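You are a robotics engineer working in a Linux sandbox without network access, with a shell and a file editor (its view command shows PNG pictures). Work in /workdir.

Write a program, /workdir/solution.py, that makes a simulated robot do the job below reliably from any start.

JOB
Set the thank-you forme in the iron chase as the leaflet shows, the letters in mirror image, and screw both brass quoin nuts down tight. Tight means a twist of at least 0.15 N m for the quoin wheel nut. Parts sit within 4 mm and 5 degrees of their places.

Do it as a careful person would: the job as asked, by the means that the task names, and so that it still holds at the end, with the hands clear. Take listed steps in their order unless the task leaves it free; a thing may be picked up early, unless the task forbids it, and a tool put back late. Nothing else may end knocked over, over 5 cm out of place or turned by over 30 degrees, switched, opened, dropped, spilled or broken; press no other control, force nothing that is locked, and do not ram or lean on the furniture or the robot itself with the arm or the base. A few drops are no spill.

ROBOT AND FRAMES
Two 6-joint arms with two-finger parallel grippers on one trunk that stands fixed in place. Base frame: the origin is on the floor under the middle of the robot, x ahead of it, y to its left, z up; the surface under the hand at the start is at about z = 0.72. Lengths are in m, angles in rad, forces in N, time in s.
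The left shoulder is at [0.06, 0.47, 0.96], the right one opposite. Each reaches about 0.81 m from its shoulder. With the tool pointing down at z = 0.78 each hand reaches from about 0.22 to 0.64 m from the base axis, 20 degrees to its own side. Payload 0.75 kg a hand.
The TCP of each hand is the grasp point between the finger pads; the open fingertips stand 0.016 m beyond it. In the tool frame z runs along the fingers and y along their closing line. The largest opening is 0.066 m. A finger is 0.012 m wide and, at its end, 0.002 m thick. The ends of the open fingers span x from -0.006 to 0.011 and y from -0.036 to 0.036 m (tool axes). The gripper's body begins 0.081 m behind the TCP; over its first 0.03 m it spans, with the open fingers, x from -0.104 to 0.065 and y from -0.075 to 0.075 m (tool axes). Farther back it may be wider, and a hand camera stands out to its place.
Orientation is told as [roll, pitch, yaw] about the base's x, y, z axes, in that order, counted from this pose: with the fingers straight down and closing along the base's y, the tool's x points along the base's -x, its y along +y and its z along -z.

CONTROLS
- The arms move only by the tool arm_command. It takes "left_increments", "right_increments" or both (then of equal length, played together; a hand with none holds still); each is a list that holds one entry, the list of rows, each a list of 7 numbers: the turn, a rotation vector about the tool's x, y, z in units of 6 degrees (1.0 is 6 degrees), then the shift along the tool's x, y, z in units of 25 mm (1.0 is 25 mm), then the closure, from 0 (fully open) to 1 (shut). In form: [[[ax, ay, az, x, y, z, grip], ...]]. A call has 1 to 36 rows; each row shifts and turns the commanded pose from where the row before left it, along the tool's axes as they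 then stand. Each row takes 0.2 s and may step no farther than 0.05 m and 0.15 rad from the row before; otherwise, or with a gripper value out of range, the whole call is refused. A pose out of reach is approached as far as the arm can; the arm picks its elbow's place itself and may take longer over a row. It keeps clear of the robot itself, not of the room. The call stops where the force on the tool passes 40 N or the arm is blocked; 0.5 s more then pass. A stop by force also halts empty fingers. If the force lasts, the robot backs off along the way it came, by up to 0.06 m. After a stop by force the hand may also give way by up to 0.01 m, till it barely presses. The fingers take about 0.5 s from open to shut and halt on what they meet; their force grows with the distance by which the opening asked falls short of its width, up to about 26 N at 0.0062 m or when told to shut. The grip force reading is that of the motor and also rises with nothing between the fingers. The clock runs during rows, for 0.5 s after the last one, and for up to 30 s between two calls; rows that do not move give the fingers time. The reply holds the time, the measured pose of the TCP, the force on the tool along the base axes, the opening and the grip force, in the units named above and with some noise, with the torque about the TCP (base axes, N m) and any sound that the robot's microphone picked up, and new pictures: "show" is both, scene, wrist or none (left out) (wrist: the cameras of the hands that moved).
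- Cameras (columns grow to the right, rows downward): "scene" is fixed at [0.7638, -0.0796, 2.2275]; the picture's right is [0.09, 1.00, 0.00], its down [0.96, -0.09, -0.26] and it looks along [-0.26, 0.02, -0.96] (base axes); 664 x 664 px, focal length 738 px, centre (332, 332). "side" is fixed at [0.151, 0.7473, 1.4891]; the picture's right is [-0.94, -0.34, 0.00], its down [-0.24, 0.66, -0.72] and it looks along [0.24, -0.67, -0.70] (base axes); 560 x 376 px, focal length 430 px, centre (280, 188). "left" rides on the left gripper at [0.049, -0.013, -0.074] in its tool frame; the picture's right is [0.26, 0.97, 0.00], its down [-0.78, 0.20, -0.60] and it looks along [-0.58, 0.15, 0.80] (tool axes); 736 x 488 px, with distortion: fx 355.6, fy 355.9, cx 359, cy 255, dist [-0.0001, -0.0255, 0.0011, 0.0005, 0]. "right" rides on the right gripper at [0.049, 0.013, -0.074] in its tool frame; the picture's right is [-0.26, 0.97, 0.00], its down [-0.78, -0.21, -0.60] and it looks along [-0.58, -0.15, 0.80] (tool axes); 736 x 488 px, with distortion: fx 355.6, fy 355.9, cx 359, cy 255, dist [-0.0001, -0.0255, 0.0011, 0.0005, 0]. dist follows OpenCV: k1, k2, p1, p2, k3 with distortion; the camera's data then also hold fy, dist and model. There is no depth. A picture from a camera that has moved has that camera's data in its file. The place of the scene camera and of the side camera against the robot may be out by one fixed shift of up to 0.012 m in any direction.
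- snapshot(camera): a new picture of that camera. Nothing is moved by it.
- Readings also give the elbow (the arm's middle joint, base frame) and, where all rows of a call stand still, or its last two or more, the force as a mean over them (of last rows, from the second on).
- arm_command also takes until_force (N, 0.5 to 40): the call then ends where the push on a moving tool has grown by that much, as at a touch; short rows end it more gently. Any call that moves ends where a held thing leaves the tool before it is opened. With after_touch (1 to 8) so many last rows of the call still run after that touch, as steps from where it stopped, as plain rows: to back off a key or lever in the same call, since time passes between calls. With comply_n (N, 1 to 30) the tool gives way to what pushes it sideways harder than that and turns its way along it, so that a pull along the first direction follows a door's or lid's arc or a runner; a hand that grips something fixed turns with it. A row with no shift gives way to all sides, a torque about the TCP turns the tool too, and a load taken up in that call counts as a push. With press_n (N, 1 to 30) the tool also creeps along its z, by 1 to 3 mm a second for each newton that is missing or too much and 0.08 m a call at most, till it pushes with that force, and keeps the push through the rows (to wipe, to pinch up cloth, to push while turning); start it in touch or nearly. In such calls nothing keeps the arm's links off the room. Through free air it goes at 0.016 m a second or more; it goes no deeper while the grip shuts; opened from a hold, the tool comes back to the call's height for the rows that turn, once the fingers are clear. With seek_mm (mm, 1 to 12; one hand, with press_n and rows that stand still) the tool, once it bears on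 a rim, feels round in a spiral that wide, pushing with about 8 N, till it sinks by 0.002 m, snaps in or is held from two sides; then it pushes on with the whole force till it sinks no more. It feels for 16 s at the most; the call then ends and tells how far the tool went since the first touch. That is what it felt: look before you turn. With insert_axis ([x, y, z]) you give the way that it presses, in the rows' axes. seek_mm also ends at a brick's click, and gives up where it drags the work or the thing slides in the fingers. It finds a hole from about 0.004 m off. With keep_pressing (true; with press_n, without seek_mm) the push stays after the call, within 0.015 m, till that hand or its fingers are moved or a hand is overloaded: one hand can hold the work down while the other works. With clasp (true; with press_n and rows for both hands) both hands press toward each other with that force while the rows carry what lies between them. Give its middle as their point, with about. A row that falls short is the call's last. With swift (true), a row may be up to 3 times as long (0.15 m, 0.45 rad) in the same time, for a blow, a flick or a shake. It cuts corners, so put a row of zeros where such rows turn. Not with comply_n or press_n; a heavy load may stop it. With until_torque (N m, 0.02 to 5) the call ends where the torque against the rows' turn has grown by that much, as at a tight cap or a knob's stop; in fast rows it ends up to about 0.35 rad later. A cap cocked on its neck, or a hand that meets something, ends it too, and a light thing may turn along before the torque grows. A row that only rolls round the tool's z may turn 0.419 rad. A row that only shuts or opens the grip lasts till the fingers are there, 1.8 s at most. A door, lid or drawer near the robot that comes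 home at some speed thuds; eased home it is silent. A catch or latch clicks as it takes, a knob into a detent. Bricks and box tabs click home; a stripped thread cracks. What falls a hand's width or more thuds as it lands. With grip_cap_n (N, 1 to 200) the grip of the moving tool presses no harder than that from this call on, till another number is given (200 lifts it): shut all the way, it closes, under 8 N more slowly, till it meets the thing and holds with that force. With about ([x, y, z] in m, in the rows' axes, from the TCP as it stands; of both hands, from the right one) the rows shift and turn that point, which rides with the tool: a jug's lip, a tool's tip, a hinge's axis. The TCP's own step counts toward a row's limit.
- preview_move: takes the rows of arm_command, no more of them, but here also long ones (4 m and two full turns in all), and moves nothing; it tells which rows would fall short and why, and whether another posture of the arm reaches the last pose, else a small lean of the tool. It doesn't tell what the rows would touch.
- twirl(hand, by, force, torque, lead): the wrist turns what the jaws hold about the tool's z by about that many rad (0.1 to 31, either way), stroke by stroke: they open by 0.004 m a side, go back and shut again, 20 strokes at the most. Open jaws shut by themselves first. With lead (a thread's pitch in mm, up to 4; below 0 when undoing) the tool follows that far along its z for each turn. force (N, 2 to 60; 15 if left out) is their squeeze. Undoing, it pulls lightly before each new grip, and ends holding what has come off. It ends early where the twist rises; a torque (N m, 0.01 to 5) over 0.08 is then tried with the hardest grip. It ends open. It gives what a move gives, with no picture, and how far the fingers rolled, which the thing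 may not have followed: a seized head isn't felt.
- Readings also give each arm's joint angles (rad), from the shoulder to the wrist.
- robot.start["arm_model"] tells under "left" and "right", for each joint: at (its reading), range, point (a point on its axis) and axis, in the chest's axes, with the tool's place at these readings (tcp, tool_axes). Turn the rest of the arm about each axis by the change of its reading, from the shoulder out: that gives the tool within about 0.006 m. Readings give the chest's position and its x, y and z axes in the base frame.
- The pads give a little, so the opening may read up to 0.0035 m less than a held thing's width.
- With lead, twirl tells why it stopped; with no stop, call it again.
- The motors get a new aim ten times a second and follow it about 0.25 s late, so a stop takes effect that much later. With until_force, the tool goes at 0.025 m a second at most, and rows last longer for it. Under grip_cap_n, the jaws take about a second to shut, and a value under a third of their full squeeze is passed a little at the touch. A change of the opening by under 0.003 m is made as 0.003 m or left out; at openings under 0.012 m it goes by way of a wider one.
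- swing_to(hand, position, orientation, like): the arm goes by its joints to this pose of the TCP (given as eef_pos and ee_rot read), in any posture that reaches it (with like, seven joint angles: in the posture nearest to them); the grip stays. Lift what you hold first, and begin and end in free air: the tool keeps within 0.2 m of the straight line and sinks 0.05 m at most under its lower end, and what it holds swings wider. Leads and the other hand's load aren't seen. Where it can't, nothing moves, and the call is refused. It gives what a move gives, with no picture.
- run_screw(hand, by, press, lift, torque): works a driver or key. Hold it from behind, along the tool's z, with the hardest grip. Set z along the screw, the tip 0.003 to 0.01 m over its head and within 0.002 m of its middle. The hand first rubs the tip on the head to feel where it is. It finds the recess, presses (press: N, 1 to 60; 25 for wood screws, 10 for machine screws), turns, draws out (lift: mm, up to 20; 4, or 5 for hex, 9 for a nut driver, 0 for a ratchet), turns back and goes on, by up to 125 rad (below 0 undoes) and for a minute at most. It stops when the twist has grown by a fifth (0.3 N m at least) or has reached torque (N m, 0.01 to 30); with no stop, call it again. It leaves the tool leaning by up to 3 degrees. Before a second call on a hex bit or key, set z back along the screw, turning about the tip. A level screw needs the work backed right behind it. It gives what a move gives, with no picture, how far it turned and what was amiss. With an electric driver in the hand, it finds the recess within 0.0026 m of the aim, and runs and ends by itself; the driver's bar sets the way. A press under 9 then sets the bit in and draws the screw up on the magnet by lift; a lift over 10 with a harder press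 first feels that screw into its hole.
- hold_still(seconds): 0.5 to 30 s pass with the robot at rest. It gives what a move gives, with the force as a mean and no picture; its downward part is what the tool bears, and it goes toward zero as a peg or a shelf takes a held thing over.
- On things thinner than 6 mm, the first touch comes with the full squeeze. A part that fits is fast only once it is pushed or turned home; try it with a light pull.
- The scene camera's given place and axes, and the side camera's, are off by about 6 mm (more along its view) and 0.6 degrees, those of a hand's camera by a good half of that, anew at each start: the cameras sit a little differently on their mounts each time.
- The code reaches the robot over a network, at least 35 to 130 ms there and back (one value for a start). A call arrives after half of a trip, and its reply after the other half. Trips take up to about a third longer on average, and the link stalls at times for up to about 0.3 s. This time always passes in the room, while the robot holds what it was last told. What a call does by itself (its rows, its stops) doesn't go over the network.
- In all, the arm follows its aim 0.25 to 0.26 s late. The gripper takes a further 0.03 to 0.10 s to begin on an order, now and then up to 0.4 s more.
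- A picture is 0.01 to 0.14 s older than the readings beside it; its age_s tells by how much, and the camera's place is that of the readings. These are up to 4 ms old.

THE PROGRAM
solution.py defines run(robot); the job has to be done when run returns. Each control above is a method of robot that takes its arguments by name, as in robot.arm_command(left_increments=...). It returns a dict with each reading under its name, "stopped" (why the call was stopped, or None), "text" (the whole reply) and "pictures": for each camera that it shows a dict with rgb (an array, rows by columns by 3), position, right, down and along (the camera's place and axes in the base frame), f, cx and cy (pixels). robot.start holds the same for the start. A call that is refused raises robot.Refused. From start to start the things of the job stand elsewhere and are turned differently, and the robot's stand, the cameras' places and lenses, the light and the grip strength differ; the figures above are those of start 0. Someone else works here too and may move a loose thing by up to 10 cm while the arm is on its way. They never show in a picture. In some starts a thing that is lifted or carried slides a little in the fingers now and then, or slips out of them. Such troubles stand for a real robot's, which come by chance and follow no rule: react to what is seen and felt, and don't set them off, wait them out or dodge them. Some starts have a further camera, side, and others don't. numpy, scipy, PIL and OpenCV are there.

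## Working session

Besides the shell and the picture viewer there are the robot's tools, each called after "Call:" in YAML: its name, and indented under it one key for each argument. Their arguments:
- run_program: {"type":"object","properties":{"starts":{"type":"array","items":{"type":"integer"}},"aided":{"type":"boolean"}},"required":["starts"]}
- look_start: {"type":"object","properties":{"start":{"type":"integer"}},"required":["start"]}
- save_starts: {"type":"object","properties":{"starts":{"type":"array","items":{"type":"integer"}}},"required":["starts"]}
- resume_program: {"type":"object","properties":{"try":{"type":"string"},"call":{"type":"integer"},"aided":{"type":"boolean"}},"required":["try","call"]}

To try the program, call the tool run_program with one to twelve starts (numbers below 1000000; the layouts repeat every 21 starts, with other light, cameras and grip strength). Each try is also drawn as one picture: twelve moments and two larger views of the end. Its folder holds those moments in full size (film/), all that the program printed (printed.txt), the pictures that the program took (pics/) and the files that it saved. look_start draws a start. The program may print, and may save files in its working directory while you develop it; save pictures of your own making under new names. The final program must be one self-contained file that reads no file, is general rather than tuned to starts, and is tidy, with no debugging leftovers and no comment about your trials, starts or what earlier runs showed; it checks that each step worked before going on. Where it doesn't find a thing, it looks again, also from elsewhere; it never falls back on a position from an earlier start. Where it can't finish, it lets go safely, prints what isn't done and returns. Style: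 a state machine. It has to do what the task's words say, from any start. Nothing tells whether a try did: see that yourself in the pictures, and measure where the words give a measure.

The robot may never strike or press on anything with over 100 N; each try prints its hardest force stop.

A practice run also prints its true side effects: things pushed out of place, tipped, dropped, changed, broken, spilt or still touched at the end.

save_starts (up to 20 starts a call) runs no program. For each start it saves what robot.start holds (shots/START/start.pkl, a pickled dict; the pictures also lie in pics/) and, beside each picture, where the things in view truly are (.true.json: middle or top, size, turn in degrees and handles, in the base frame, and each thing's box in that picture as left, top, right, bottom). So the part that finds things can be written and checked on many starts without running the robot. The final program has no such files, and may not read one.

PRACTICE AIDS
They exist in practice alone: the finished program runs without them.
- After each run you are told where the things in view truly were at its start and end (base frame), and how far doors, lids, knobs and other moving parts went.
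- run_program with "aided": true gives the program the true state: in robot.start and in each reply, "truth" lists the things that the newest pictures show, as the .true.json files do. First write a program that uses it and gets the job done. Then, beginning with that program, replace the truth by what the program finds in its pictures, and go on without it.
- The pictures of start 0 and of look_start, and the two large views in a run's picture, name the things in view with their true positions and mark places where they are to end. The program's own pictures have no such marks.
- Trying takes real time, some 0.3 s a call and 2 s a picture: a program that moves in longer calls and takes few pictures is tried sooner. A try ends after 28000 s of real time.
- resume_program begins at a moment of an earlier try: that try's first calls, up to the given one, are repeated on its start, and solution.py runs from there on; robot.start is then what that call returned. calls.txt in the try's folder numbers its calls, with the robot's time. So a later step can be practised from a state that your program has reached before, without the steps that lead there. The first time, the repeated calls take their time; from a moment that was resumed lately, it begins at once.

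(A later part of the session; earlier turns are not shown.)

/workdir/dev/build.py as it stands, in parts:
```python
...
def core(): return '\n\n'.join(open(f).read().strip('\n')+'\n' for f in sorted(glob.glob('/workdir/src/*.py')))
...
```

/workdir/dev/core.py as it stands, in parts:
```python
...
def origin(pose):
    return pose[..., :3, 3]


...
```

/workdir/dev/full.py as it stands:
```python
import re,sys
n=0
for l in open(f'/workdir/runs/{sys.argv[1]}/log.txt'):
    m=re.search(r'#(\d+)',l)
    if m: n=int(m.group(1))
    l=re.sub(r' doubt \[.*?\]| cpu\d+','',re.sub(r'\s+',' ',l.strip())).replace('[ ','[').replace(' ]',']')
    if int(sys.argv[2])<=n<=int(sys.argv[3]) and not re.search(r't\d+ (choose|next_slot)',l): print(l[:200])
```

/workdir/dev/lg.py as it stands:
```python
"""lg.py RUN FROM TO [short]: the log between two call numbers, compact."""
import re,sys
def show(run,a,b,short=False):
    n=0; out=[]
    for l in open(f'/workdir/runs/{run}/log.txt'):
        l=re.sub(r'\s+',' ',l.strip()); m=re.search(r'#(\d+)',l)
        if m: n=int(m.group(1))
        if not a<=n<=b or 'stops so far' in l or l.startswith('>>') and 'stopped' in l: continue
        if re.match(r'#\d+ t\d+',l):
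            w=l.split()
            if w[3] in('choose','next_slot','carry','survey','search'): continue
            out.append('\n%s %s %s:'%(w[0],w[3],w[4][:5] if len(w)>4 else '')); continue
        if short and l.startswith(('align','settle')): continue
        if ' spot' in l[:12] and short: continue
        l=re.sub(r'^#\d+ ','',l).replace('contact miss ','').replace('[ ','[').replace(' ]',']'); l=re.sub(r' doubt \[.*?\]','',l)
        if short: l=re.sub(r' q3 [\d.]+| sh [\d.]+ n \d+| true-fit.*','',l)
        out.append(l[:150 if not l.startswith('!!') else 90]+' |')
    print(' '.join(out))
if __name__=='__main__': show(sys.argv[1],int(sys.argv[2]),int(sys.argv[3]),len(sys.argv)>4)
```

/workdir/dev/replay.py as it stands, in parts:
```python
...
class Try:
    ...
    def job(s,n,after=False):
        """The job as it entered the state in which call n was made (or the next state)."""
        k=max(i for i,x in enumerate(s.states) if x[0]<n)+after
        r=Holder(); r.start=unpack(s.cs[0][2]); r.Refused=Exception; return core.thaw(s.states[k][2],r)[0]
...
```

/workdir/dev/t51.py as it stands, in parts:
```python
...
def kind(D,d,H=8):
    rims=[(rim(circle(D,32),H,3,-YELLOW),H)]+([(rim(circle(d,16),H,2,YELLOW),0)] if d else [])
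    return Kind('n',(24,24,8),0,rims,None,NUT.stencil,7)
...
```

View /workdir/tmp/a.png

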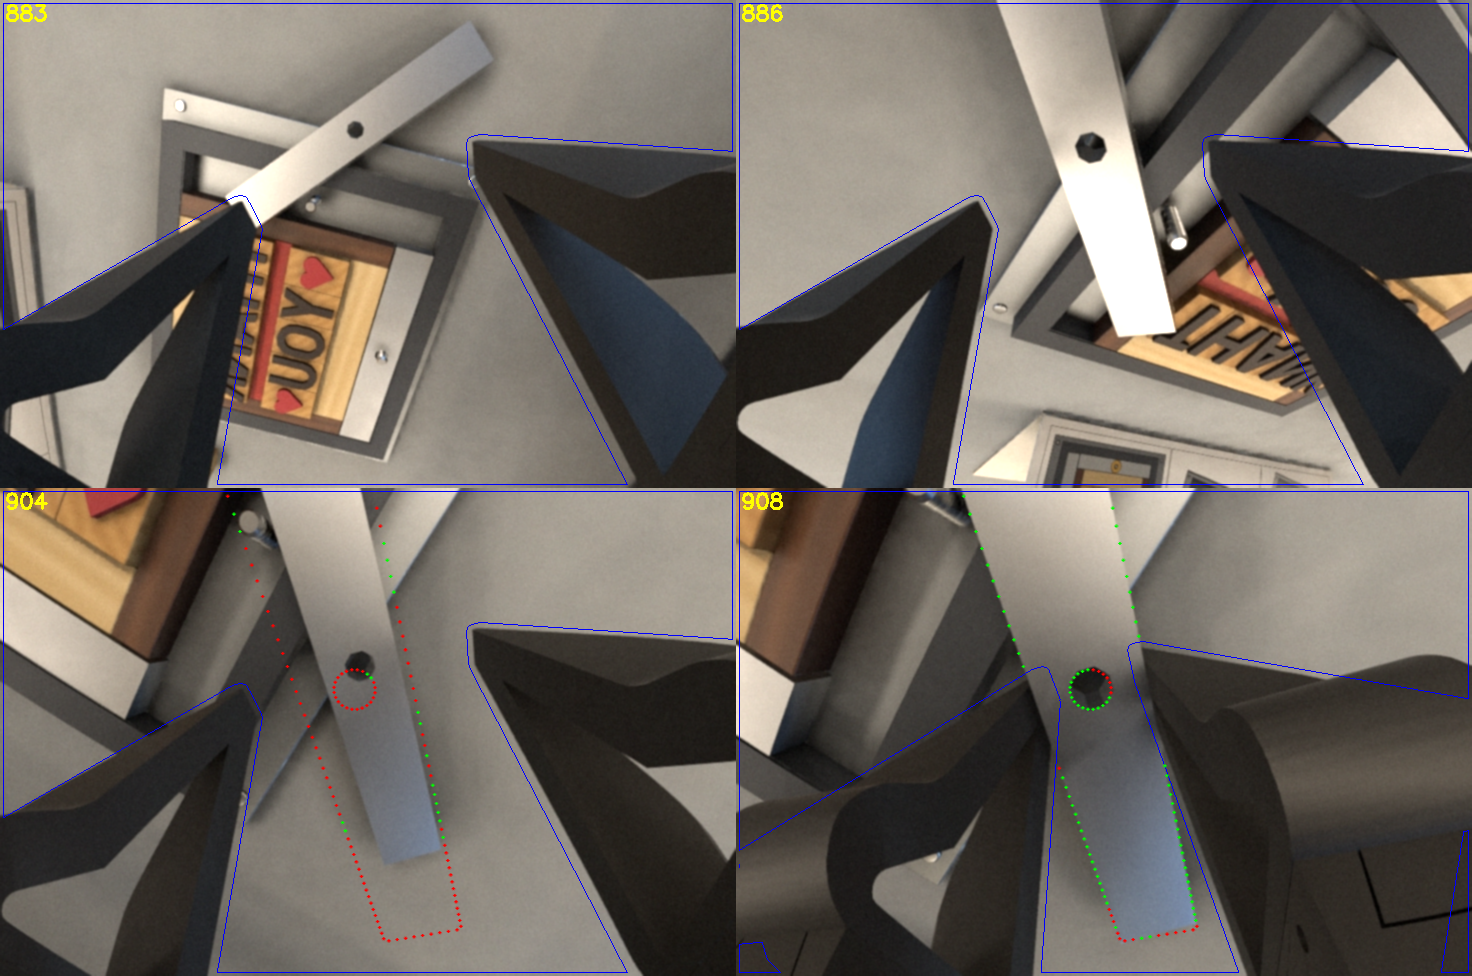

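```bash
cd /workdir/dev; grep -h "left the tool" ../runs/01[5-8]_start*/printed.txt ../runs/023_start*/printed.txt | wc -l; for d in ../runs/01[5-8]_start* ../runs/023_start*; do grep -B40 "left the tool" $d/log.txt | grep -E "^#|^!!" | grep -B1 "left the tool" | grep -v "^--" | cut -c1-52 | tr '\n' ' ' | sed "s|^|$(basename $d) |; s|$|\n|"; done | grep -v "^$" | cut -c1-300; grep '!!' ../runs/023_start35/log.txt | cut -c1-80; n=$(grep -m1 '!!' ../runs/023_start35/log.txt | sed 's/!! #\([0-9]*\).*/\1/'); python lg.py 023_start35 $((n-14)) $((n+150)) s | cut -c1-600 | head -30
```

```text
33
016_start10 #78 t232 cpu64 carry quoin !! #79 carry: stopped in row 9 (right hand): the hel 
016_start12 #295 t690 cpu86 screw nut !! #303 screw: stopped in row 28 (left hand): the he #306 t711 cpu87 screw nut !! #314 screw: stopped in row 28 (left hand): the he 
016_start19 #383 t995 cpu101 screw nut !! #390 screw: stopped in row 21 (right hand): the h #418 t1080 cpu105 screw nut !! #426 screw: stopped in row 21 (right hand): the h #429 t1103 cpu105 screw nut !! #436 screw: stopped in row 20 (right hand): the h #454 t1163 cpu108 screw nut !! #461 screw: sto
016_start3 #269 t733 cpu82 screw nut !! #277 screw: stopped in row 21 (left hand): the he #310 t850 cpu87 screw nut !! #318 screw: stopped in row 13 (left hand): the he #348 t959 cpu91 screw nut !! #354 screw: stopped in row 30 (left hand): the he #357 t985 cpu92 screw nut !! #363 screw: stopped in 
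016_start5 #304 t725 cpu95 screw nut !! #312 screw: stopped in row 16 (left hand): the he #315 t742 cpu96 screw nut !! #322 screw: stopped in row 31 (left hand): the he 
016_start7 #500 t1019 cpu112 screw nut !! #507 screw: stopped in row 25 (right hand): the h #518 t1067 cpu114 screw nut !! #525 screw: stopped in row 25 (right hand): the h #537 t1114 cpu116 screw nut !! #543 screw: stopped in row 29 (right hand): the h 
017_start0 #197 t400 cpu70 recover nut !! #198 recover: stopped in row 5 (left hand): the h #215 t430 cpu73 carry nut !! #216 carry: stopped in row 13 (left hand): the he 
017_start10 #2550 t5092 cpu410 screw nut !! #2564 screw: stopped in row 5 (right hand): the h #2741 t5444 cpu427 screw nut !! #2756 screw: stopped in row 5 (right hand): the h #2776 t5510 cpu431 screw nut !! #2791 screw: stopped in row 5 (right hand): the h #2875 t5693 cpu440 screw nut !! #2890 scre
017_start13 #848 t1763 cpu269 carry narrow furniture !! #849 carry: stopped in row 9 (right hand): the he 
017_start2 #805 t1679 cpu195 grasp wide furniture !! #813 grasp: stopped in row 6 (right hand): the he 
017_start6 #958 t1995 cpu244 start_nut nut !! #964 start_nut: stopped in row 5 (left hand): the 
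018_start0 #108 t257 cpu70 carry narrow furniture !! #109 carry: stopped in row 13 (right hand): the h 
018_start14 #935 t1916 cpu233 grasp quoin !! #944 grasp: stopped in row 5 (right hand): the he #1030 t2092 cpu243 start_nut nut !! #1036 start_nut: stopped in row 20 (left hand): t 
023_start13 #750 t1581 cpu180 grasp narrow furniture !! #758 grasp: stopped in row 6 (right hand): the he #885 t1849 cpu207 carry quoin !! #886 carry: stopped in row 16 (right hand): the h 
023_start2 #846 t1804 cpu191 carry quoin !! #847 carry: stopped in row 12 (right hand): the h 
023_start35 #1159 t2577 cpu357 start_nut nut !! #1164 start_nut: stopped in row 16 (left hand): t 
!! #902 grasp: the nut is not where it was
!! #955 start_nut: the nut is not where it was
!! #1164 start_nut: stopped in row 16 (left hand): the held thing left the tool;
!! #1166 recover: the nut is not where it was
!! #1932 to do 1
near quoin moved [-0.1 -0.4 0.1 -0. -0. 0.1] | 
#889 inspect nut: 
#893 grasp nut: plan awk 7.3 left tilt 25 tip [-1.9 0. 3.6] w 24 gap [0. 0.] 399.1 -62.4 745.0 159.7d | near nut moved [-0.5 -0.4 -0.1 0. -0. -0.] | [-1.9 1.3 0.8] F [-3.3 1.6 4.] tq -0.05 op 35.8 | in hand [-0.3 0.1 0. 0. -0. -0.] open 22.5 | !! #902 grasp: the nut is not where it was | 
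#902 recover nut: 
#914 inspect nut: 
#917 grasp nut: plan awk 10.3 left tilt 32 tip [-2.5 0. 4.1] w 24 gap [0. 0.] 399.1 -62.4 745.0 139.7d | near nut moved [-0. 0. -0.1 -0. -0. -0.] | [-0.8 0.5 0.1] F [-2.9 1.9 4.6] tq -0.03 op 36.0 | in hand [0.8 0.1 -0.1 -0. -0. 0.] open 22.5 | in hand [-0.1 0. -0.9 0. -0.5 0.] open 22.5 | 
#929 start_nut nut: in hand [0.1 0. 0.2 0. 0. -0.] open 22.5 | [-0. -0.1 1.1] F [-10.1 15.6 8.1] tq 0.11 op 22.5 | [-1.1 -2.5 4.2] F [-7.8 9.7 5.8] tq 0.03 op 22.5 | [-0.8 2.1 -3.1] F [8.1 -8.2 -7.5] tq 0.06 op 22.5 | held False | [0.5 -2.5 3.8] F [-4. 7.6 7.] tq 0.04 op 22.5 | [7.5 -2.4 9.7] F [-4.4 5.4 6.8] tq -0.05 op 8.1 | [0.1 0.9 -2.4] F [10. -10.4 -8.1] tq 0.04 op 8.1 | held False | [-3.2 -7.6 9.7] F [-6.1 8.1 9.] tq 0.02 op 8.1 | [7.7 -1.6 9.7] F [-3.9 6.7 7.9] tq -0.07 op 8.1 | [0. 1.4 -1.3] F [10.8 -11.3 -6.4] tq 0.02 op 8.1 | held False | !! #955 start_nut: the nut is not where it w
#955 recover nut: 
#958 check_stud nut: on stud [-1. 0. -0.3] |
```

```bash
cd /workdir/dev; export OMP_NUM_THREADS=1 OPENBLAS_NUM_THREADS=1; python lg.py 023_start35 955 1200 s | cut -c1-640 | head -14; python full.py 023_start35 1166 1932 | grep spot | grep nut | cut -c1-90 | head -12; grep -n "arm_command" ../runs/023_start35/calls.txt | sed -n '1,1p' >/dev/null; python - <<'EOF'
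from replay import *
T=Try('023_start35')
print([n for n in range(1140,1200) if isinstance(T.cs[n][2],dict) and T.cs[n][2].get('pictures')])
j=T.job(1170); print([(t.kind.name,core.origin(t.pose).round().tolist(),round(t.score,2)) for t in j.room.loose], core.origin(j.thing.pose), len(j.to_do))
EOF
```

```text
!! #955 start_nut: the nut is not where it was | 
#955 recover nut: 
#958 check_stud nut: on stud [-1. 0. -0.3] | 
#1144 inspect nut: 
#1147 grasp nut: plan awk 3.9 left tilt 19 tip [-1.4 0. 3.1] w 24 gap [0. 0.] 399.1 -62.4 745.0 139.7d | near nut moved [0.3 -0.4 -0.1 0. -0. -0.] | [-0.7 0.4 -0.1] F [-2.4 4.3 4.5] tq -0.05 op 35.8 | in hand [0.3 0.2 -0.1 0. -0. 0.] open 22.5 | in hand [0.1 -0.1 -0.8 0.1 -1.5 -0.] open 22.5 | 
#1159 start_nut nut: in hand [-0.1 -0.1 -3. 0. -0.1 -0.] open 22.3 | [0.7 -0.8 2.1] F [-5.6 8.8 7.1] tq 0.02 op 22.3 | !! #1164 start_nut: stopped in row 16 (left hand): the held thing left the tool; the comma | 
#1164 recover nut: !! #1166 recover: the nut is not where it was | 
#1166 recover nut: 
#1169 check_stud nut: on stud [-0.8 -0.1 3.] | 
#1173 screw nut: stroke right 30 tilt 0 | on stud [-1. 0. 6.6] | [-0.9 -2. -1.4] F [-6.3 -9.1 2.7] tq -0.07 op 34.9 | [-1.4 0.7 0.5] F [10.2 11.9 -3.5] tq 0.03 op 22.7 | wring 0 tq 0.03 J6 turned 3.75 | 
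#1183 screw nut: on stud [-1. 0.1 5.7] | [-1.2 -0.8 -0.4] F [0.9 0.8 2.7] tq 0.04 op 34.6 | [-0.4 -0.5 -0.7] F [1.9 2.6 -10.2] tq 0.05 op 22.3 | wring 0 tq 0.05 J6 turned 3.75 | 
#1192 screw nut: on stud [-1.1 0.1 4.9] | [1.9 -0.7 0.5] F [-7.3 -8.4 3.2] tq -0.06 op 35.5 | [-2. 1.7 -0.5] F [12.2 15.1 -7.] tq 0.12 op 22.3 | wring 0 tq 0.12 J6 turned 3.76 |
[1140, 1144, 1147, 1150, 1154, 1156, 1160, 1173, 1177, 1187, 1196]
[('E', [391.0, 306.0, 720.0], np.float64(0.47)), ('L', [542.0, 113.0, 720.0], np.float64(0.61))] [403.4 -70.8 785.5] 2
```

View /workdir/runs/023_start35/film.png

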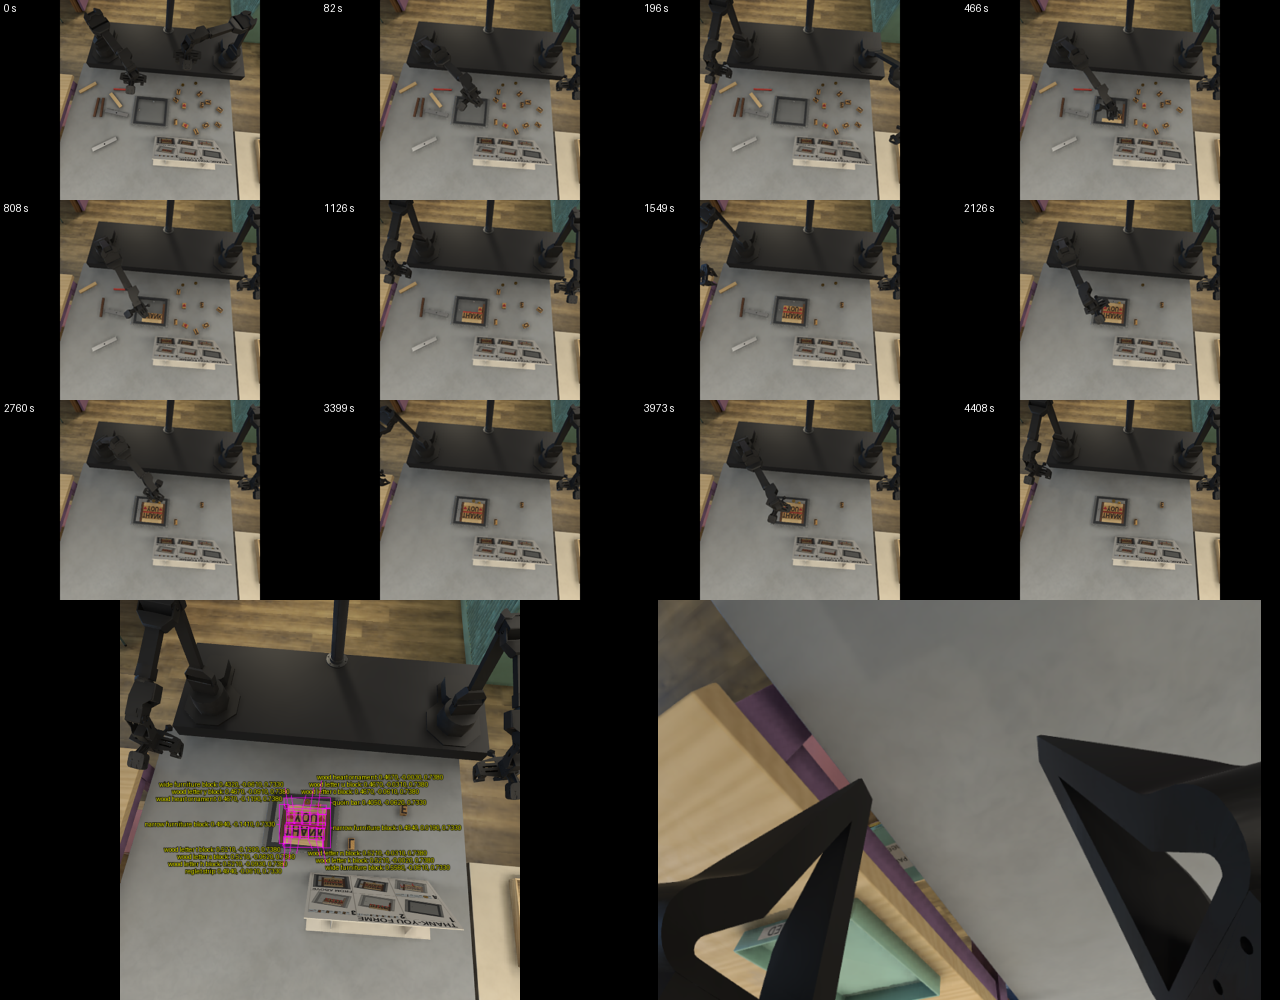

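```bash
cd /workdir; ls; wc -l src/*.py; ls dev | head -150 | tr '\n' ' '
```

```text
dev
pics
runs
shots
solution.py
src
start0
tmp
    15 src/00_head.py
   102 src/10_geometry.py
    76 src/20_kinematics.py
   216 src/30_sight.py
   269 src/40_arm.py
   118 src/50_chase.py
   214 src/60_parts.py
    46 src/62_tracking.py
    26 src/65_leaflet.py
   148 src/70_room.py
    35 src/75_forme.py
   322 src/80_plans.py
    47 src/85_survey.py
   511 src/90_job.py
  2145 total
arm0.py base0.py build.py common.py core.py e50.py e51.py e52.py e53.py e54.py e55.py ed.py exp1.py fake.py full.py hook.py kin.py lg.py mock.py opt.py opt_full.py opt_res.py opt_short.py replay.py resume.py sfm.py t1.py t10.py t11.py t12.py t13.py t14.py t15.py t16.py t17.py t18.py t19.py t2.py t20.py t21.py t22.py t23.py t24.py t25.py t26.py t27.py t28.py t29.py t3.py t30.py t31.py t32.py t33.py t34.py t35.py t36.py t37.py t4.py t40.py t41.py t42.py t43.py t44.py t45.py t46.py t47.py t48.py t49.py t5.py t50.py t51.py t52.py t53.py t54.py t55.py t56.py t57.py t58.py t59.py t6.py t60.py t61.py t62.py t63.py t64.py t65.py t66.py t67.py t68.py t69.py t7.py t70.py t71.py t72.py t73.py t74.py t75.py t76.py t77.py t8.py t9.py viz.py x1.py x2.py x3.py x4.py 
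```

```bash
cd /workdir; cat src/90_job.py | head -520
```

```text
# ------------------------------------------------------------------ the job

PARKS = {"left": hand_pose(340, 517, 930, 0.17), "right": hand_pose(340, -517, 930, -0.17)}
# Views of the chase: the spot in it (for the left arm), the camera's distance, the hand's facing and the slant.
CHASE_VIEWS = [((0, 0), 330, 0.0, 0.2), ((0, 0), 270, 1.1, 0.3), ((-40, 40), 190, 2.0, 0.3), ((40, 40), 170, 0.6, 0.1),
               ((-40, -40), 170, -0.5, 0.2), ((0, 0), 270, -1.2, 0.3), ((-40, 40), 200, -2.1, 0.3)]
MOST_SETBACKS = 16
MOST_PUSHES = 10
MOST_SHOVES = 6
MOST_TURNS = 40
TIGHT = 0.17
# Where a nut is tried on its stud: along the camera's line of sight, which is the least sure, and across it.
NUT_TRIES = [(0, 0), (-1.3, 0), (1.3, 0), (0, -1.2), (0, 1.2), (-2.6, 0), (2.6, 0)]


class Job:
    """The state machine. A state is a method that does one step, checks it and returns the next state."""

    def __init__(self, robot):
        self.robot, self.room = robot, Room()
        self.arms = [Arm(robot, side) for side in SHOULDERS]
        self.to_do = forme()
        self.calibration = self.coverage = None
        self.thing = self.plan = self.stroke = None
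        self.expected = []
        self.reviewed = False
        self.refusals = self.pushes = 0

    @property
    def slot(self):
        return self.to_do[0]

    @property
    def goal(self):
        return self.room.chase @ self.slot.pose

    def run(self):
        state = self.prepare
        while state:
            state = self.step(state)
        if self.to_do:
            print("Not done:", ", ".join(slot.kind.name for slot in self.to_do))

    def step(self, state):
        try:
            return state()
        except (Setback, self.robot.Refused) as setback:
            print(f"{state.__name__}: {setback}")
            if not self.to_do or self.slot.setbacks > MOST_SETBACKS + 4:
                return None
            self.slot.setbacks += 1
            return self.recover

    # Moves and looks that several states share.

    def nearest_arm(self, point):
        return min(self.arms, key=lambda arm: length(point - SHOULDERS[arm.side]))

    def park(self, arm):
        if not arm.parked:
            arm.drift = np.eye(4)
            arm.follow(self.room.route(arm, PARKS[arm.side]))
            arm.parked = True

    def travel(self, arm, pose, opening=None):
        """Takes an arm to a pose, with the other one out of its way."""
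        for other in self.arms:
            if other is not arm:
                self.park(other)
        self.arm, arm.parked, arm.drift = arm, False, np.eye(4)
        if opening is not None:
            arm.asked_opening = opening
        arm.follow(self.room.route(arm, pose))
        arm.anchor()

    def view_from_above(self, arm, sights, distance, facing=None, slant=0.0):
        pose = self.room.viewpoint(arm, sights, distance, facing, slant)
        if pose is None:
            return None
        self.travel(arm, pose, FULL_OPENING)
        return arm.look()

    def lift(self, height=HOVER):
        """Raises the hand, drawing it out from under the stand first."""
        points = moved(self.arm.pose, self.arm.extent())
        out = STAND_FRONT + 6 - points[points[:, 2] < STAND_TOP, 0].min(initial=np.inf)
        if out > 0:
            self.arm.glide(shift(out + 4, 0, 5) @ self.arm.pose)
        self.arm.glide(raised(self.arm.pose, height))

    def align(self, view):
        """Corrects the arm's pose, and the view's, by where the chase shows."""
        found = fit_pose([view], chase_shape, self.room.chase, [1, 1, 0.6, 0.003, 0.003, 0.003], (6, 5, 4),
                         self.room.boxes() + self.room.studs())
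        if found.matched > 25 and found.share > 0.5 and length(found.values[:3]) < 2.5:
            correction = self.room.chase @ inverse(found.pose)
            self.arm.drift, view.pose = correction @ self.arm.drift, correction @ view.pose

    def locate(self, view, reach):
        """Updates the present thing's pose from a view, and says whether it shows well enough."""
        found = max((find_near(view, Thing(self.thing.kind, pose), reach, self.room.blockers(self.thing))
                     for pose in [self.thing.pose] + self.expected), key=lambda fitted: fitted.matched * fitted.share)
        sure = found.share > 0.55 and found.matched > 20 and found.doubt[:2].max() < 1.2
        if sure:
            self.thing.pose, self.expected = found.pose, []
        return sure

    def locate_in_chase(self):
        self.arm.grip(FULL_OPENING)
        view = self.arm.look()
        for facing in (0.0, 1.2, -1.2, None):
            if view:
                self.align(view)
                if self.locate(view, 12):
                    return
            if facing is not None:
                view = self.view_from_above(self.arm, self.thing.box.surface(50), 200, facing)
        self.lose()

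    def lose(self):
        """Gives up what was known of the present thing, so that it is searched for."""
        self.room.forget(self.thing)
        self.coverage = Coverage(origin(self.thing.pose), [self.room.leaflet])
        self.arm.load, self.expected = None, []
        raise Setback(f"the {self.thing.kind.name} is not where it was")

    def check_hold(self):
        self.thing.pose = self.arm.pose @ self.arm.in_hand
        if not -4.5 < self.arm.opening - self.plan.width < 2:
            self.lose()

    def look_at_load(self):
        """Finds how the thing sits in the fingers; gives the view with the thing blanked out."""
        arm = self.arm
        view = arm.look()
        self.check_hold()
        found = find_in_hand(view, arm)
        if found.share > 0.5 and found.matched > 15:
            swing = length(untwist(inverse(arm.pose @ arm.in_hand) @ found.pose)[3:])
            arm.in_hand = inverse(arm.pose) @ found.pose
            if swing > 0.15:
                raise Setback("the part has turned in the fingers")
        view.hide(Box(arm.pose @ arm.in_hand, arm.load.kind.size).surface(50), 6)
        return view

    def hand_for(self, pose):
        return pose @ inverse(self.arm.in_hand)

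    def let_go(self):
        arm = self.arm
        self.thing.pose = arm.pose @ arm.in_hand
        arm.grip(self.plan.width + RELEASE)
        arm.load = None
        self.lift()

    # The states.

    def prepare(self):
        """Parks the arms, finds the cameras on the hands, and the chase and the leaflet on the table."""
        for arm in self.arms:
            arm.anchor()
            seen = arm.find_mount(self.robot.start["pictures"][arm.side])
            self.park(arm)
            if not seen:
                arm.find_mount(arm.picture())
        scene = View(self.robot.snapshot(camera="scene")["pictures"]["scene"])
        (chase, chase_score), (leaflet, leaflet_score) = find_chase(scene), find_leaflet(scene)
        if chase_score < 0.3:
            raise Setback("the chase is not in sight")
        self.room.chase, self.room.edge, self.calibration = chase, find_edge(scene), Calibration(chase)
        if leaflet_score > 0.5:
            self.room.leaflet = leaflet_box(leaflet)
        return self.calibrate

    def calibrate(self):
        """Measures the chase and each arm's joint offsets."""
        room, calibration = self.room, self.calibration
        for arm in self.arms:
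            if arm.errors.any():
                continue
            mirror = np.sign(SHOULDERS[arm.side][1])
            views = [self.view_from_above(arm, moved(room.chase, FRAME_BAND.points / 2 + (x, mirror * y, 0)),
                                          distance + 15 * self.slot.setbacks, mirror * facing, slant)
                     for (x, y), distance, facing, slant in CHASE_VIEWS]
            if not calibration.add([view for view in views if view]):
                raise Setback("the views of the chase do not agree")
            chase = calibration.chase_at(calibration.values)
            room.leaflet.pose = shift(*origin(chase - room.chase)) @ room.leaflet.pose
            room.edge += origin(chase - room.chase)[1]
            room.chase = chase
        self.calibration, self.coverage = None, Coverage(origin(room.chase), [room.bed(), room.leaflet])
        return self.survey

    def scan(self):
        coverage = self.coverage
        spots = coverage.next_spots(self.arm.side)
        view = self.view_from_above(self.nearest_arm(spots.mean(0)), spots, coverage.DISTANCES[coverage.round],
                                    coverage.FACINGS[coverage.round])
        if view:
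            coverage.tick_off(self.room.spot(view)[0])

    def survey(self):
        """Looks over the whole table once."""
        self.scan()
        return self.choose if self.coverage.roughly_done() else self.survey

    def choose(self):
        """Takes up the next slot: with the part that is in it already, or with one from the table."""
        if not self.to_do or self.slot.setbacks > MOST_SETBACKS:
            return self.finish
        slot, room, self.pushes = self.slot, self.room, 0
        if slot in room.placed:
            self.thing = room.placed[slot]
            return {QUOIN: self.check_quoin, NUT: self.screw}.get(slot.kind, self.nudge)
        if not self.reviewed and (slot.kind is QUOIN or slot.setbacks > 1):
            return self.review
        if slot.kind is NUT and slot.offered:
            return self.check_stud
        candidates = sorted((thing for thing in room.loose if thing.kind is slot.kind),
                            key=lambda thing: -thing.score - room.on_bed(thing))
        wanted = sum(other.kind is slot.kind and other not in room.placed for other in self.to_do)
        if len(candidates) < wanted and self.coverage.goes_on(1 if candidates else 3):
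            return self.search
        if not candidates:
            return self.finish
        self.thing = candidates[slot.setbacks // 3 % len(candidates)]
        return self.inspect

    def search(self):
        """Looks at another patch of the table for a part that is missing."""
        self.scan()
        return self.choose

    def inspect(self):
        """Makes sure from near by what the part is, how it lies and what lies round it."""
        thing = self.thing
        for facing in (None, 1.0):
            view = self.view_from_above(self.nearest_arm(origin(thing.pose)), thing.box.surface(50),
                                        200 + thing.kind.size[0] / 4, facing)
            found = [other for other in self.room.spot(view)[1] if other.kind is thing.kind] if view else []
            if found:
                self.thing = min(found, key=lambda other: length(origin(other.pose - thing.pose)))
                return self.adopt if lies_before(self.room, self.slot, self.thing) and not self.slot.jammed else self.grasp
        self.lose()

    def adopt(self):
        """Leaves a part where it lies on the bed, to be pushed home from there."""
        self.room.forget(self.thing)
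        self.room.placed[self.slot], self.reviewed = self.thing, False
        return self.choose

    def shove(self):
        """Pushes a part over the table to where it can be taken."""
        self.push(self.stroke)
        self.thing.pose, self.expected = (self.expected or [self.thing.pose])[0], []
        return self.inspect

    def grasp(self):
        """Takes the part and sees how it sits in the fingers."""
        thing, room = self.thing, self.room
        plan = self.plan = plan_transfer(room, self.arms, self.slot, thing)
        if (plan is None or plan.awkwardness > AWKWARD) and self.pushes < MOST_SHOVES:
            self.stroke = plan_shove(room, self.arms, thing)
            if self.stroke:
                return self.shove
        if plan is None:
            raise Setback("no way to take it")
        arm, thing.pose = plan.arm, plan.pose
        hand = thing.pose @ plan.skew @ plan.grip
        room.tried.append(hand)
        back = origin(hovering(hand[None])[0] - hand)
        self.travel(arm, shift(*back) @ hand, FULL_OPENING)
        found = find_near(arm.look(), thing, 7, room.blockers(thing))
        if min(found.share, found.least_share) < max(0.45 - 0.03 * self.slot.setbacks, 0.3):
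            raise Setback("the part does not show under the hand")
        hand = found.pose @ plan.skew @ plan.grip
        above = shift(*back / back[2] * max(thing.kind.size[2] + 5 - tip_of(plan.grip)[2], 0)) @ hand
        arm.asked_opening = plan.opening
        arm.glide(above)
        arm.settle(above, 2.5)
        if not arm.descend(hand):
            raise Setback("the fingers do not get down beside the part")
        arm.settle(hand, 2, 2)
        arm.grip(0)
        arm.load, arm.in_hand = thing, centred(inverse(arm.pose) @ found.pose @ plan.skew, plan.grip)
        self.check_hold()
        found = find_in_hand(arm.look(), arm, standing=True)
        if found.share < 0.45 - 0.05 * self.slot.setbacks:
            self.lose()
        arm.in_hand = inverse(arm.pose) @ found.pose
        room.forget(thing)
        self.refusals = 0
        self.lift()
        self.look_at_load()
        return self.carry

    def carry(self):
        """Takes the load to its slot; or to a free spot, if it needs another grip or the slot keeps refusing it."""
        lay_aside = self.refusals >= (4 if self.slot.kind is QUOIN else 2) or self.slot.setbacks > MOST_SETBACKS
        self.plan = plan_delivery(self.room, self.slot, self.plan, lay_aside)
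        self.travel(self.arm, raised(self.hand_for(self.plan.target), HOVER - 6))
        self.check_hold()
        if self.plan.staged:
            self.reviewed &= not lay_aside
            return self.stage
        self.refusals += 1
        return {QUOIN: self.seat_quoin, NUT: self.start_nut}.get(self.slot.kind, self.set_down)

    def stage(self):
        """Lays the part on the table, to be taken again with another grip or by the other arm."""
        self.look_at_load()
        if not self.arm.descend(self.hand_for(raised(self.plan.target, -0.5)), 6):
            self.room.taken.append(Box(self.plan.target, self.thing.kind.size))
            raise Setback("something lies on the spot")
        self.let_go()
        self.thing.pose, self.thing.score = self.plan.target, 1.0
        self.room.loose.append(self.thing)
        return self.choose

    def line_up(self, height):
        """Brings the load this far over its set-down, by a fresh look at it and at the chase."""
        self.align(self.look_at_load())
        hand = raised(self.hand_for(self.plan.target), height)
        self.arm.glide(hand)
        self.arm.settle(hand, 1.5)

    def leave_in_chase(self, pose):
        self.let_go()
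        self.thing.pose = pose
        self.room.placed[self.slot] = self.thing
        return self.choose

    def set_down(self):
        """Lays the part on the chase's bed, near its slot."""
        self.line_up(25)
        if not self.arm.descend(raised(self.hand_for(self.plan.target), -0.5), 6):
            raise Setback("the part does not get down to the bed")
        self.check_hold()
        self.reviewed = False
        return self.leave_in_chase(level(*origin(self.thing.pose)[:2], BED, heading(self.thing.pose)))

    def nudge(self):
        """Pushes the part towards the far left corner, a stroke at a time, until it sits in its slot."""
        thing, room = self.thing, self.room
        self.locate_in_chase()
        gaps = gaps_to(room.chase, thing, self.goal)
        for axis in np.argsort(-gaps):
            if gaps[axis] > self.slot.play + 0.15 * max(0, self.pushes - 4) and self.pushes < MOST_PUSHES:
                push = plan_push(room, self.arms, thing, self.goal, heading(room.chase) + axis * np.pi / 2,
                                 min(4 + self.pushes, 9))
                if push:
                    self.push(push)
                    return self.nudge
        if gaps.max() > 3.5:
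            room.loose.append(room.placed.pop(self.slot))
            self.slot.jammed, self.reviewed = True, False
            raise Setback("the part does not go into its slot")
        for slot, other in room.placed.items():
            if other is not thing and other.overlaps(thing):
                other.pose = room.chase @ slot.pose
        return self.next_slot

    def push(self, push):
        arm = push.arm
        self.pushes += 1
        self.travel(arm, raised(push.start, 24), push.opening)
        arm.settle(raised(push.start, 24), 2.5)
        if arm.descend(push.start):
            arm.glide(push.end, 2.5, free=False)
            self.expected = [push.outcome]
            back = origin(push.start - push.end)
            arm.glide(shift(*back * min(1, 11 / length(back))) @ push.end, free=False)
        else:
            self.room.tried.append(push.start)
        self.lift()

    def review(self):
        """Looks the forme over; every part that is not at home in its slot is taken up again."""
        room, astray = self.room, []
        sights = moved(room.chase, FRAME_BAND.points * 0.8)
        view = self.view_from_above(self.nearest_arm(origin(room.chase)), sights, 240)
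        if view:
            self.align(view)
            for slot, self.thing in room.placed.items():
                if slot.kind not in (QUOIN, NUT):
                    self.expected = [room.chase @ slot.pose]
                    if not self.locate(view, 4) or gaps_to(room.chase, self.thing, room.chase @ slot.pose).max() > slot.play:
                        astray.append(slot)
        self.to_do, self.expected, self.reviewed = astray + self.to_do, [], True
        return self.choose

    def seat_quoin(self):
        """Lowers the quoin over its stud."""
        self.line_up(22)
        if not self.arm.peck(raised(self.hand_for(self.plan.target), 8), 14):
            raise Setback("the quoin does not go over its stud")
        return self.sink_quoin

    def sink_quoin(self):
        """Lowers the quoin in beside the forme as far as the fingers can follow, and lets it drop home."""
        arm = self.arm
        for yaw in (0, 0, 0.007, -0.007, 0.014, -0.014):
            hand = self.hand_for(self.plan.target @ turn(2, yaw))
            arm.glide(raised(hand, 9), 5, free=False)
            arm.descend(raised(hand, -1))
            self.align(self.look_at_load())
            if moved(arm.pose @ arm.in_hand, QUOIN_ENDS)[:, 2].max() < BED + WALL - 1.5:
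                return self.leave_in_chase(self.goal)
        raise Setback("the quoin does not go in beside the forme")

    def check_quoin(self):
        self.locate_in_chase()
        return self.next_slot

    def start_nut(self):
        """Stands the nut on its stud and turns it on, so far that a light pull does not lift it."""
        arm, self.slot.offered = self.arm, True
        for attempt, offset in enumerate(NUT_TRIES):
            if attempt % 3 == 0:
                self.look_at_load()
            sight = (self.plan.target - self.hand_for(self.plan.target) @ arm.mount)[:2, 3]
            nut = shift(*np.array([sight, [-sight[1], sight[0]]]).T @ offset / length(sight), 0) @ self.plan.target
            arm.glide(self.hand_for(raised(nut, 10)))
            arm.settle(self.hand_for(raised(nut, 10)), 1.5, 2)
            arm.glide(self.hand_for(nut), 4, free=False)
            arm.follow(self.hand_for(nut @ turn(2, -np.linspace(0, NUT_START, 10))), free=False)
            if arm.held_down():
                return self.leave_in_chase(raised(self.goal, 8))
            self.lift(5)
        raise Setback("the nut does not take the thread")

    def check_stud(self):
        """Sees whether a nut that was lost near the stud is on it after all."""
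        sights = Box(self.goal, NUT.size).surface(50)
        view = self.view_from_above(self.nearest_arm(origin(self.goal)), sights, 170)
        self.slot.offered = False
        found = view and find_on_stud(view, self.goal)
        if found and found.share > 0.6 and found.matched > 15:
            self.room.placed[self.slot] = Thing(NUT, found.pose)
        return self.choose

    def nut_height(self):
        """How high the nut stands on its stud, or None if it takes a look from elsewhere to tell."""
        found = find_on_stud(self.arm.look(), self.goal)
        if found.share < 0.6 or found.matched < 15:
            return None
        self.thing.pose = found.pose
        return origin(found.pose - self.goal)[2]

    def screw(self):
        """Gives the nut one more turn, until it is down on the quoin and has held against the twist in two grips."""
        slot, nut, seat = self.slot, self.thing, self.goal
        arm, hands = plan_stroke(self.room, self.arms, nut, seat)
        above = raised(hands, origin(nut.pose - seat)[2] + 9)
        for index in (0, len(hands) // 2, -1):
            self.travel(arm, above[index], NUT_OPENING)
            height = self.nut_height()
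            if height is not None:
                break
        else:
            self.lose()
        tight = slot.firm_readings >= 5 and height < 3
        if tight or slot.turns == MOST_TURNS:
            if not tight:
                print("Not done: a nut does not feel tight")
            self.lift()
            return self.next_slot
        slot.turns += 1
        if index:
            self.travel(arm, above[0])
        hands = raised(hands, max(0, height - 1))
        arm.descend(hands[0])
        arm.settle(hands[0], 2.5)
        if arm.miss(hands[0]) < 4:
            arm.grip(0)
            if abs(arm.opening - NUT.size[1]) < 3.5:
                firm = arm.wring(hands, len(hands) if height > 2.2 else 3, TIGHT)
                slot.firm_readings += firm * (height < 3)
            arm.grip(NUT_OPENING)
            arm.anchor()
        return self.screw

    def next_slot(self):
        self.to_do.pop(0)
        self.room.tried = []
        return self.choose

    def recover(self):
        """Gets the hand clear after a setback and goes on from what it holds."""
        arm = self.arm
        if not arm.load:
            arm.grip(min(arm.opening + RELEASE, FULL_OPENING))
        self.lift(max(0, TABLE + 55 - tip_of(arm.pose)[2]))
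        arm.anchor()
        if self.coverage is None:
            if self.slot.setbacks > MOST_SETBACKS:
                return self.finish
            return self.calibrate if self.calibration else self.prepare
        if arm.load:
            self.check_hold()
            return self.carry
        return self.choose

    def finish(self):
        for arm in self.arms:
            self.park(arm)


def run(robot):
    Job(robot).run()
```

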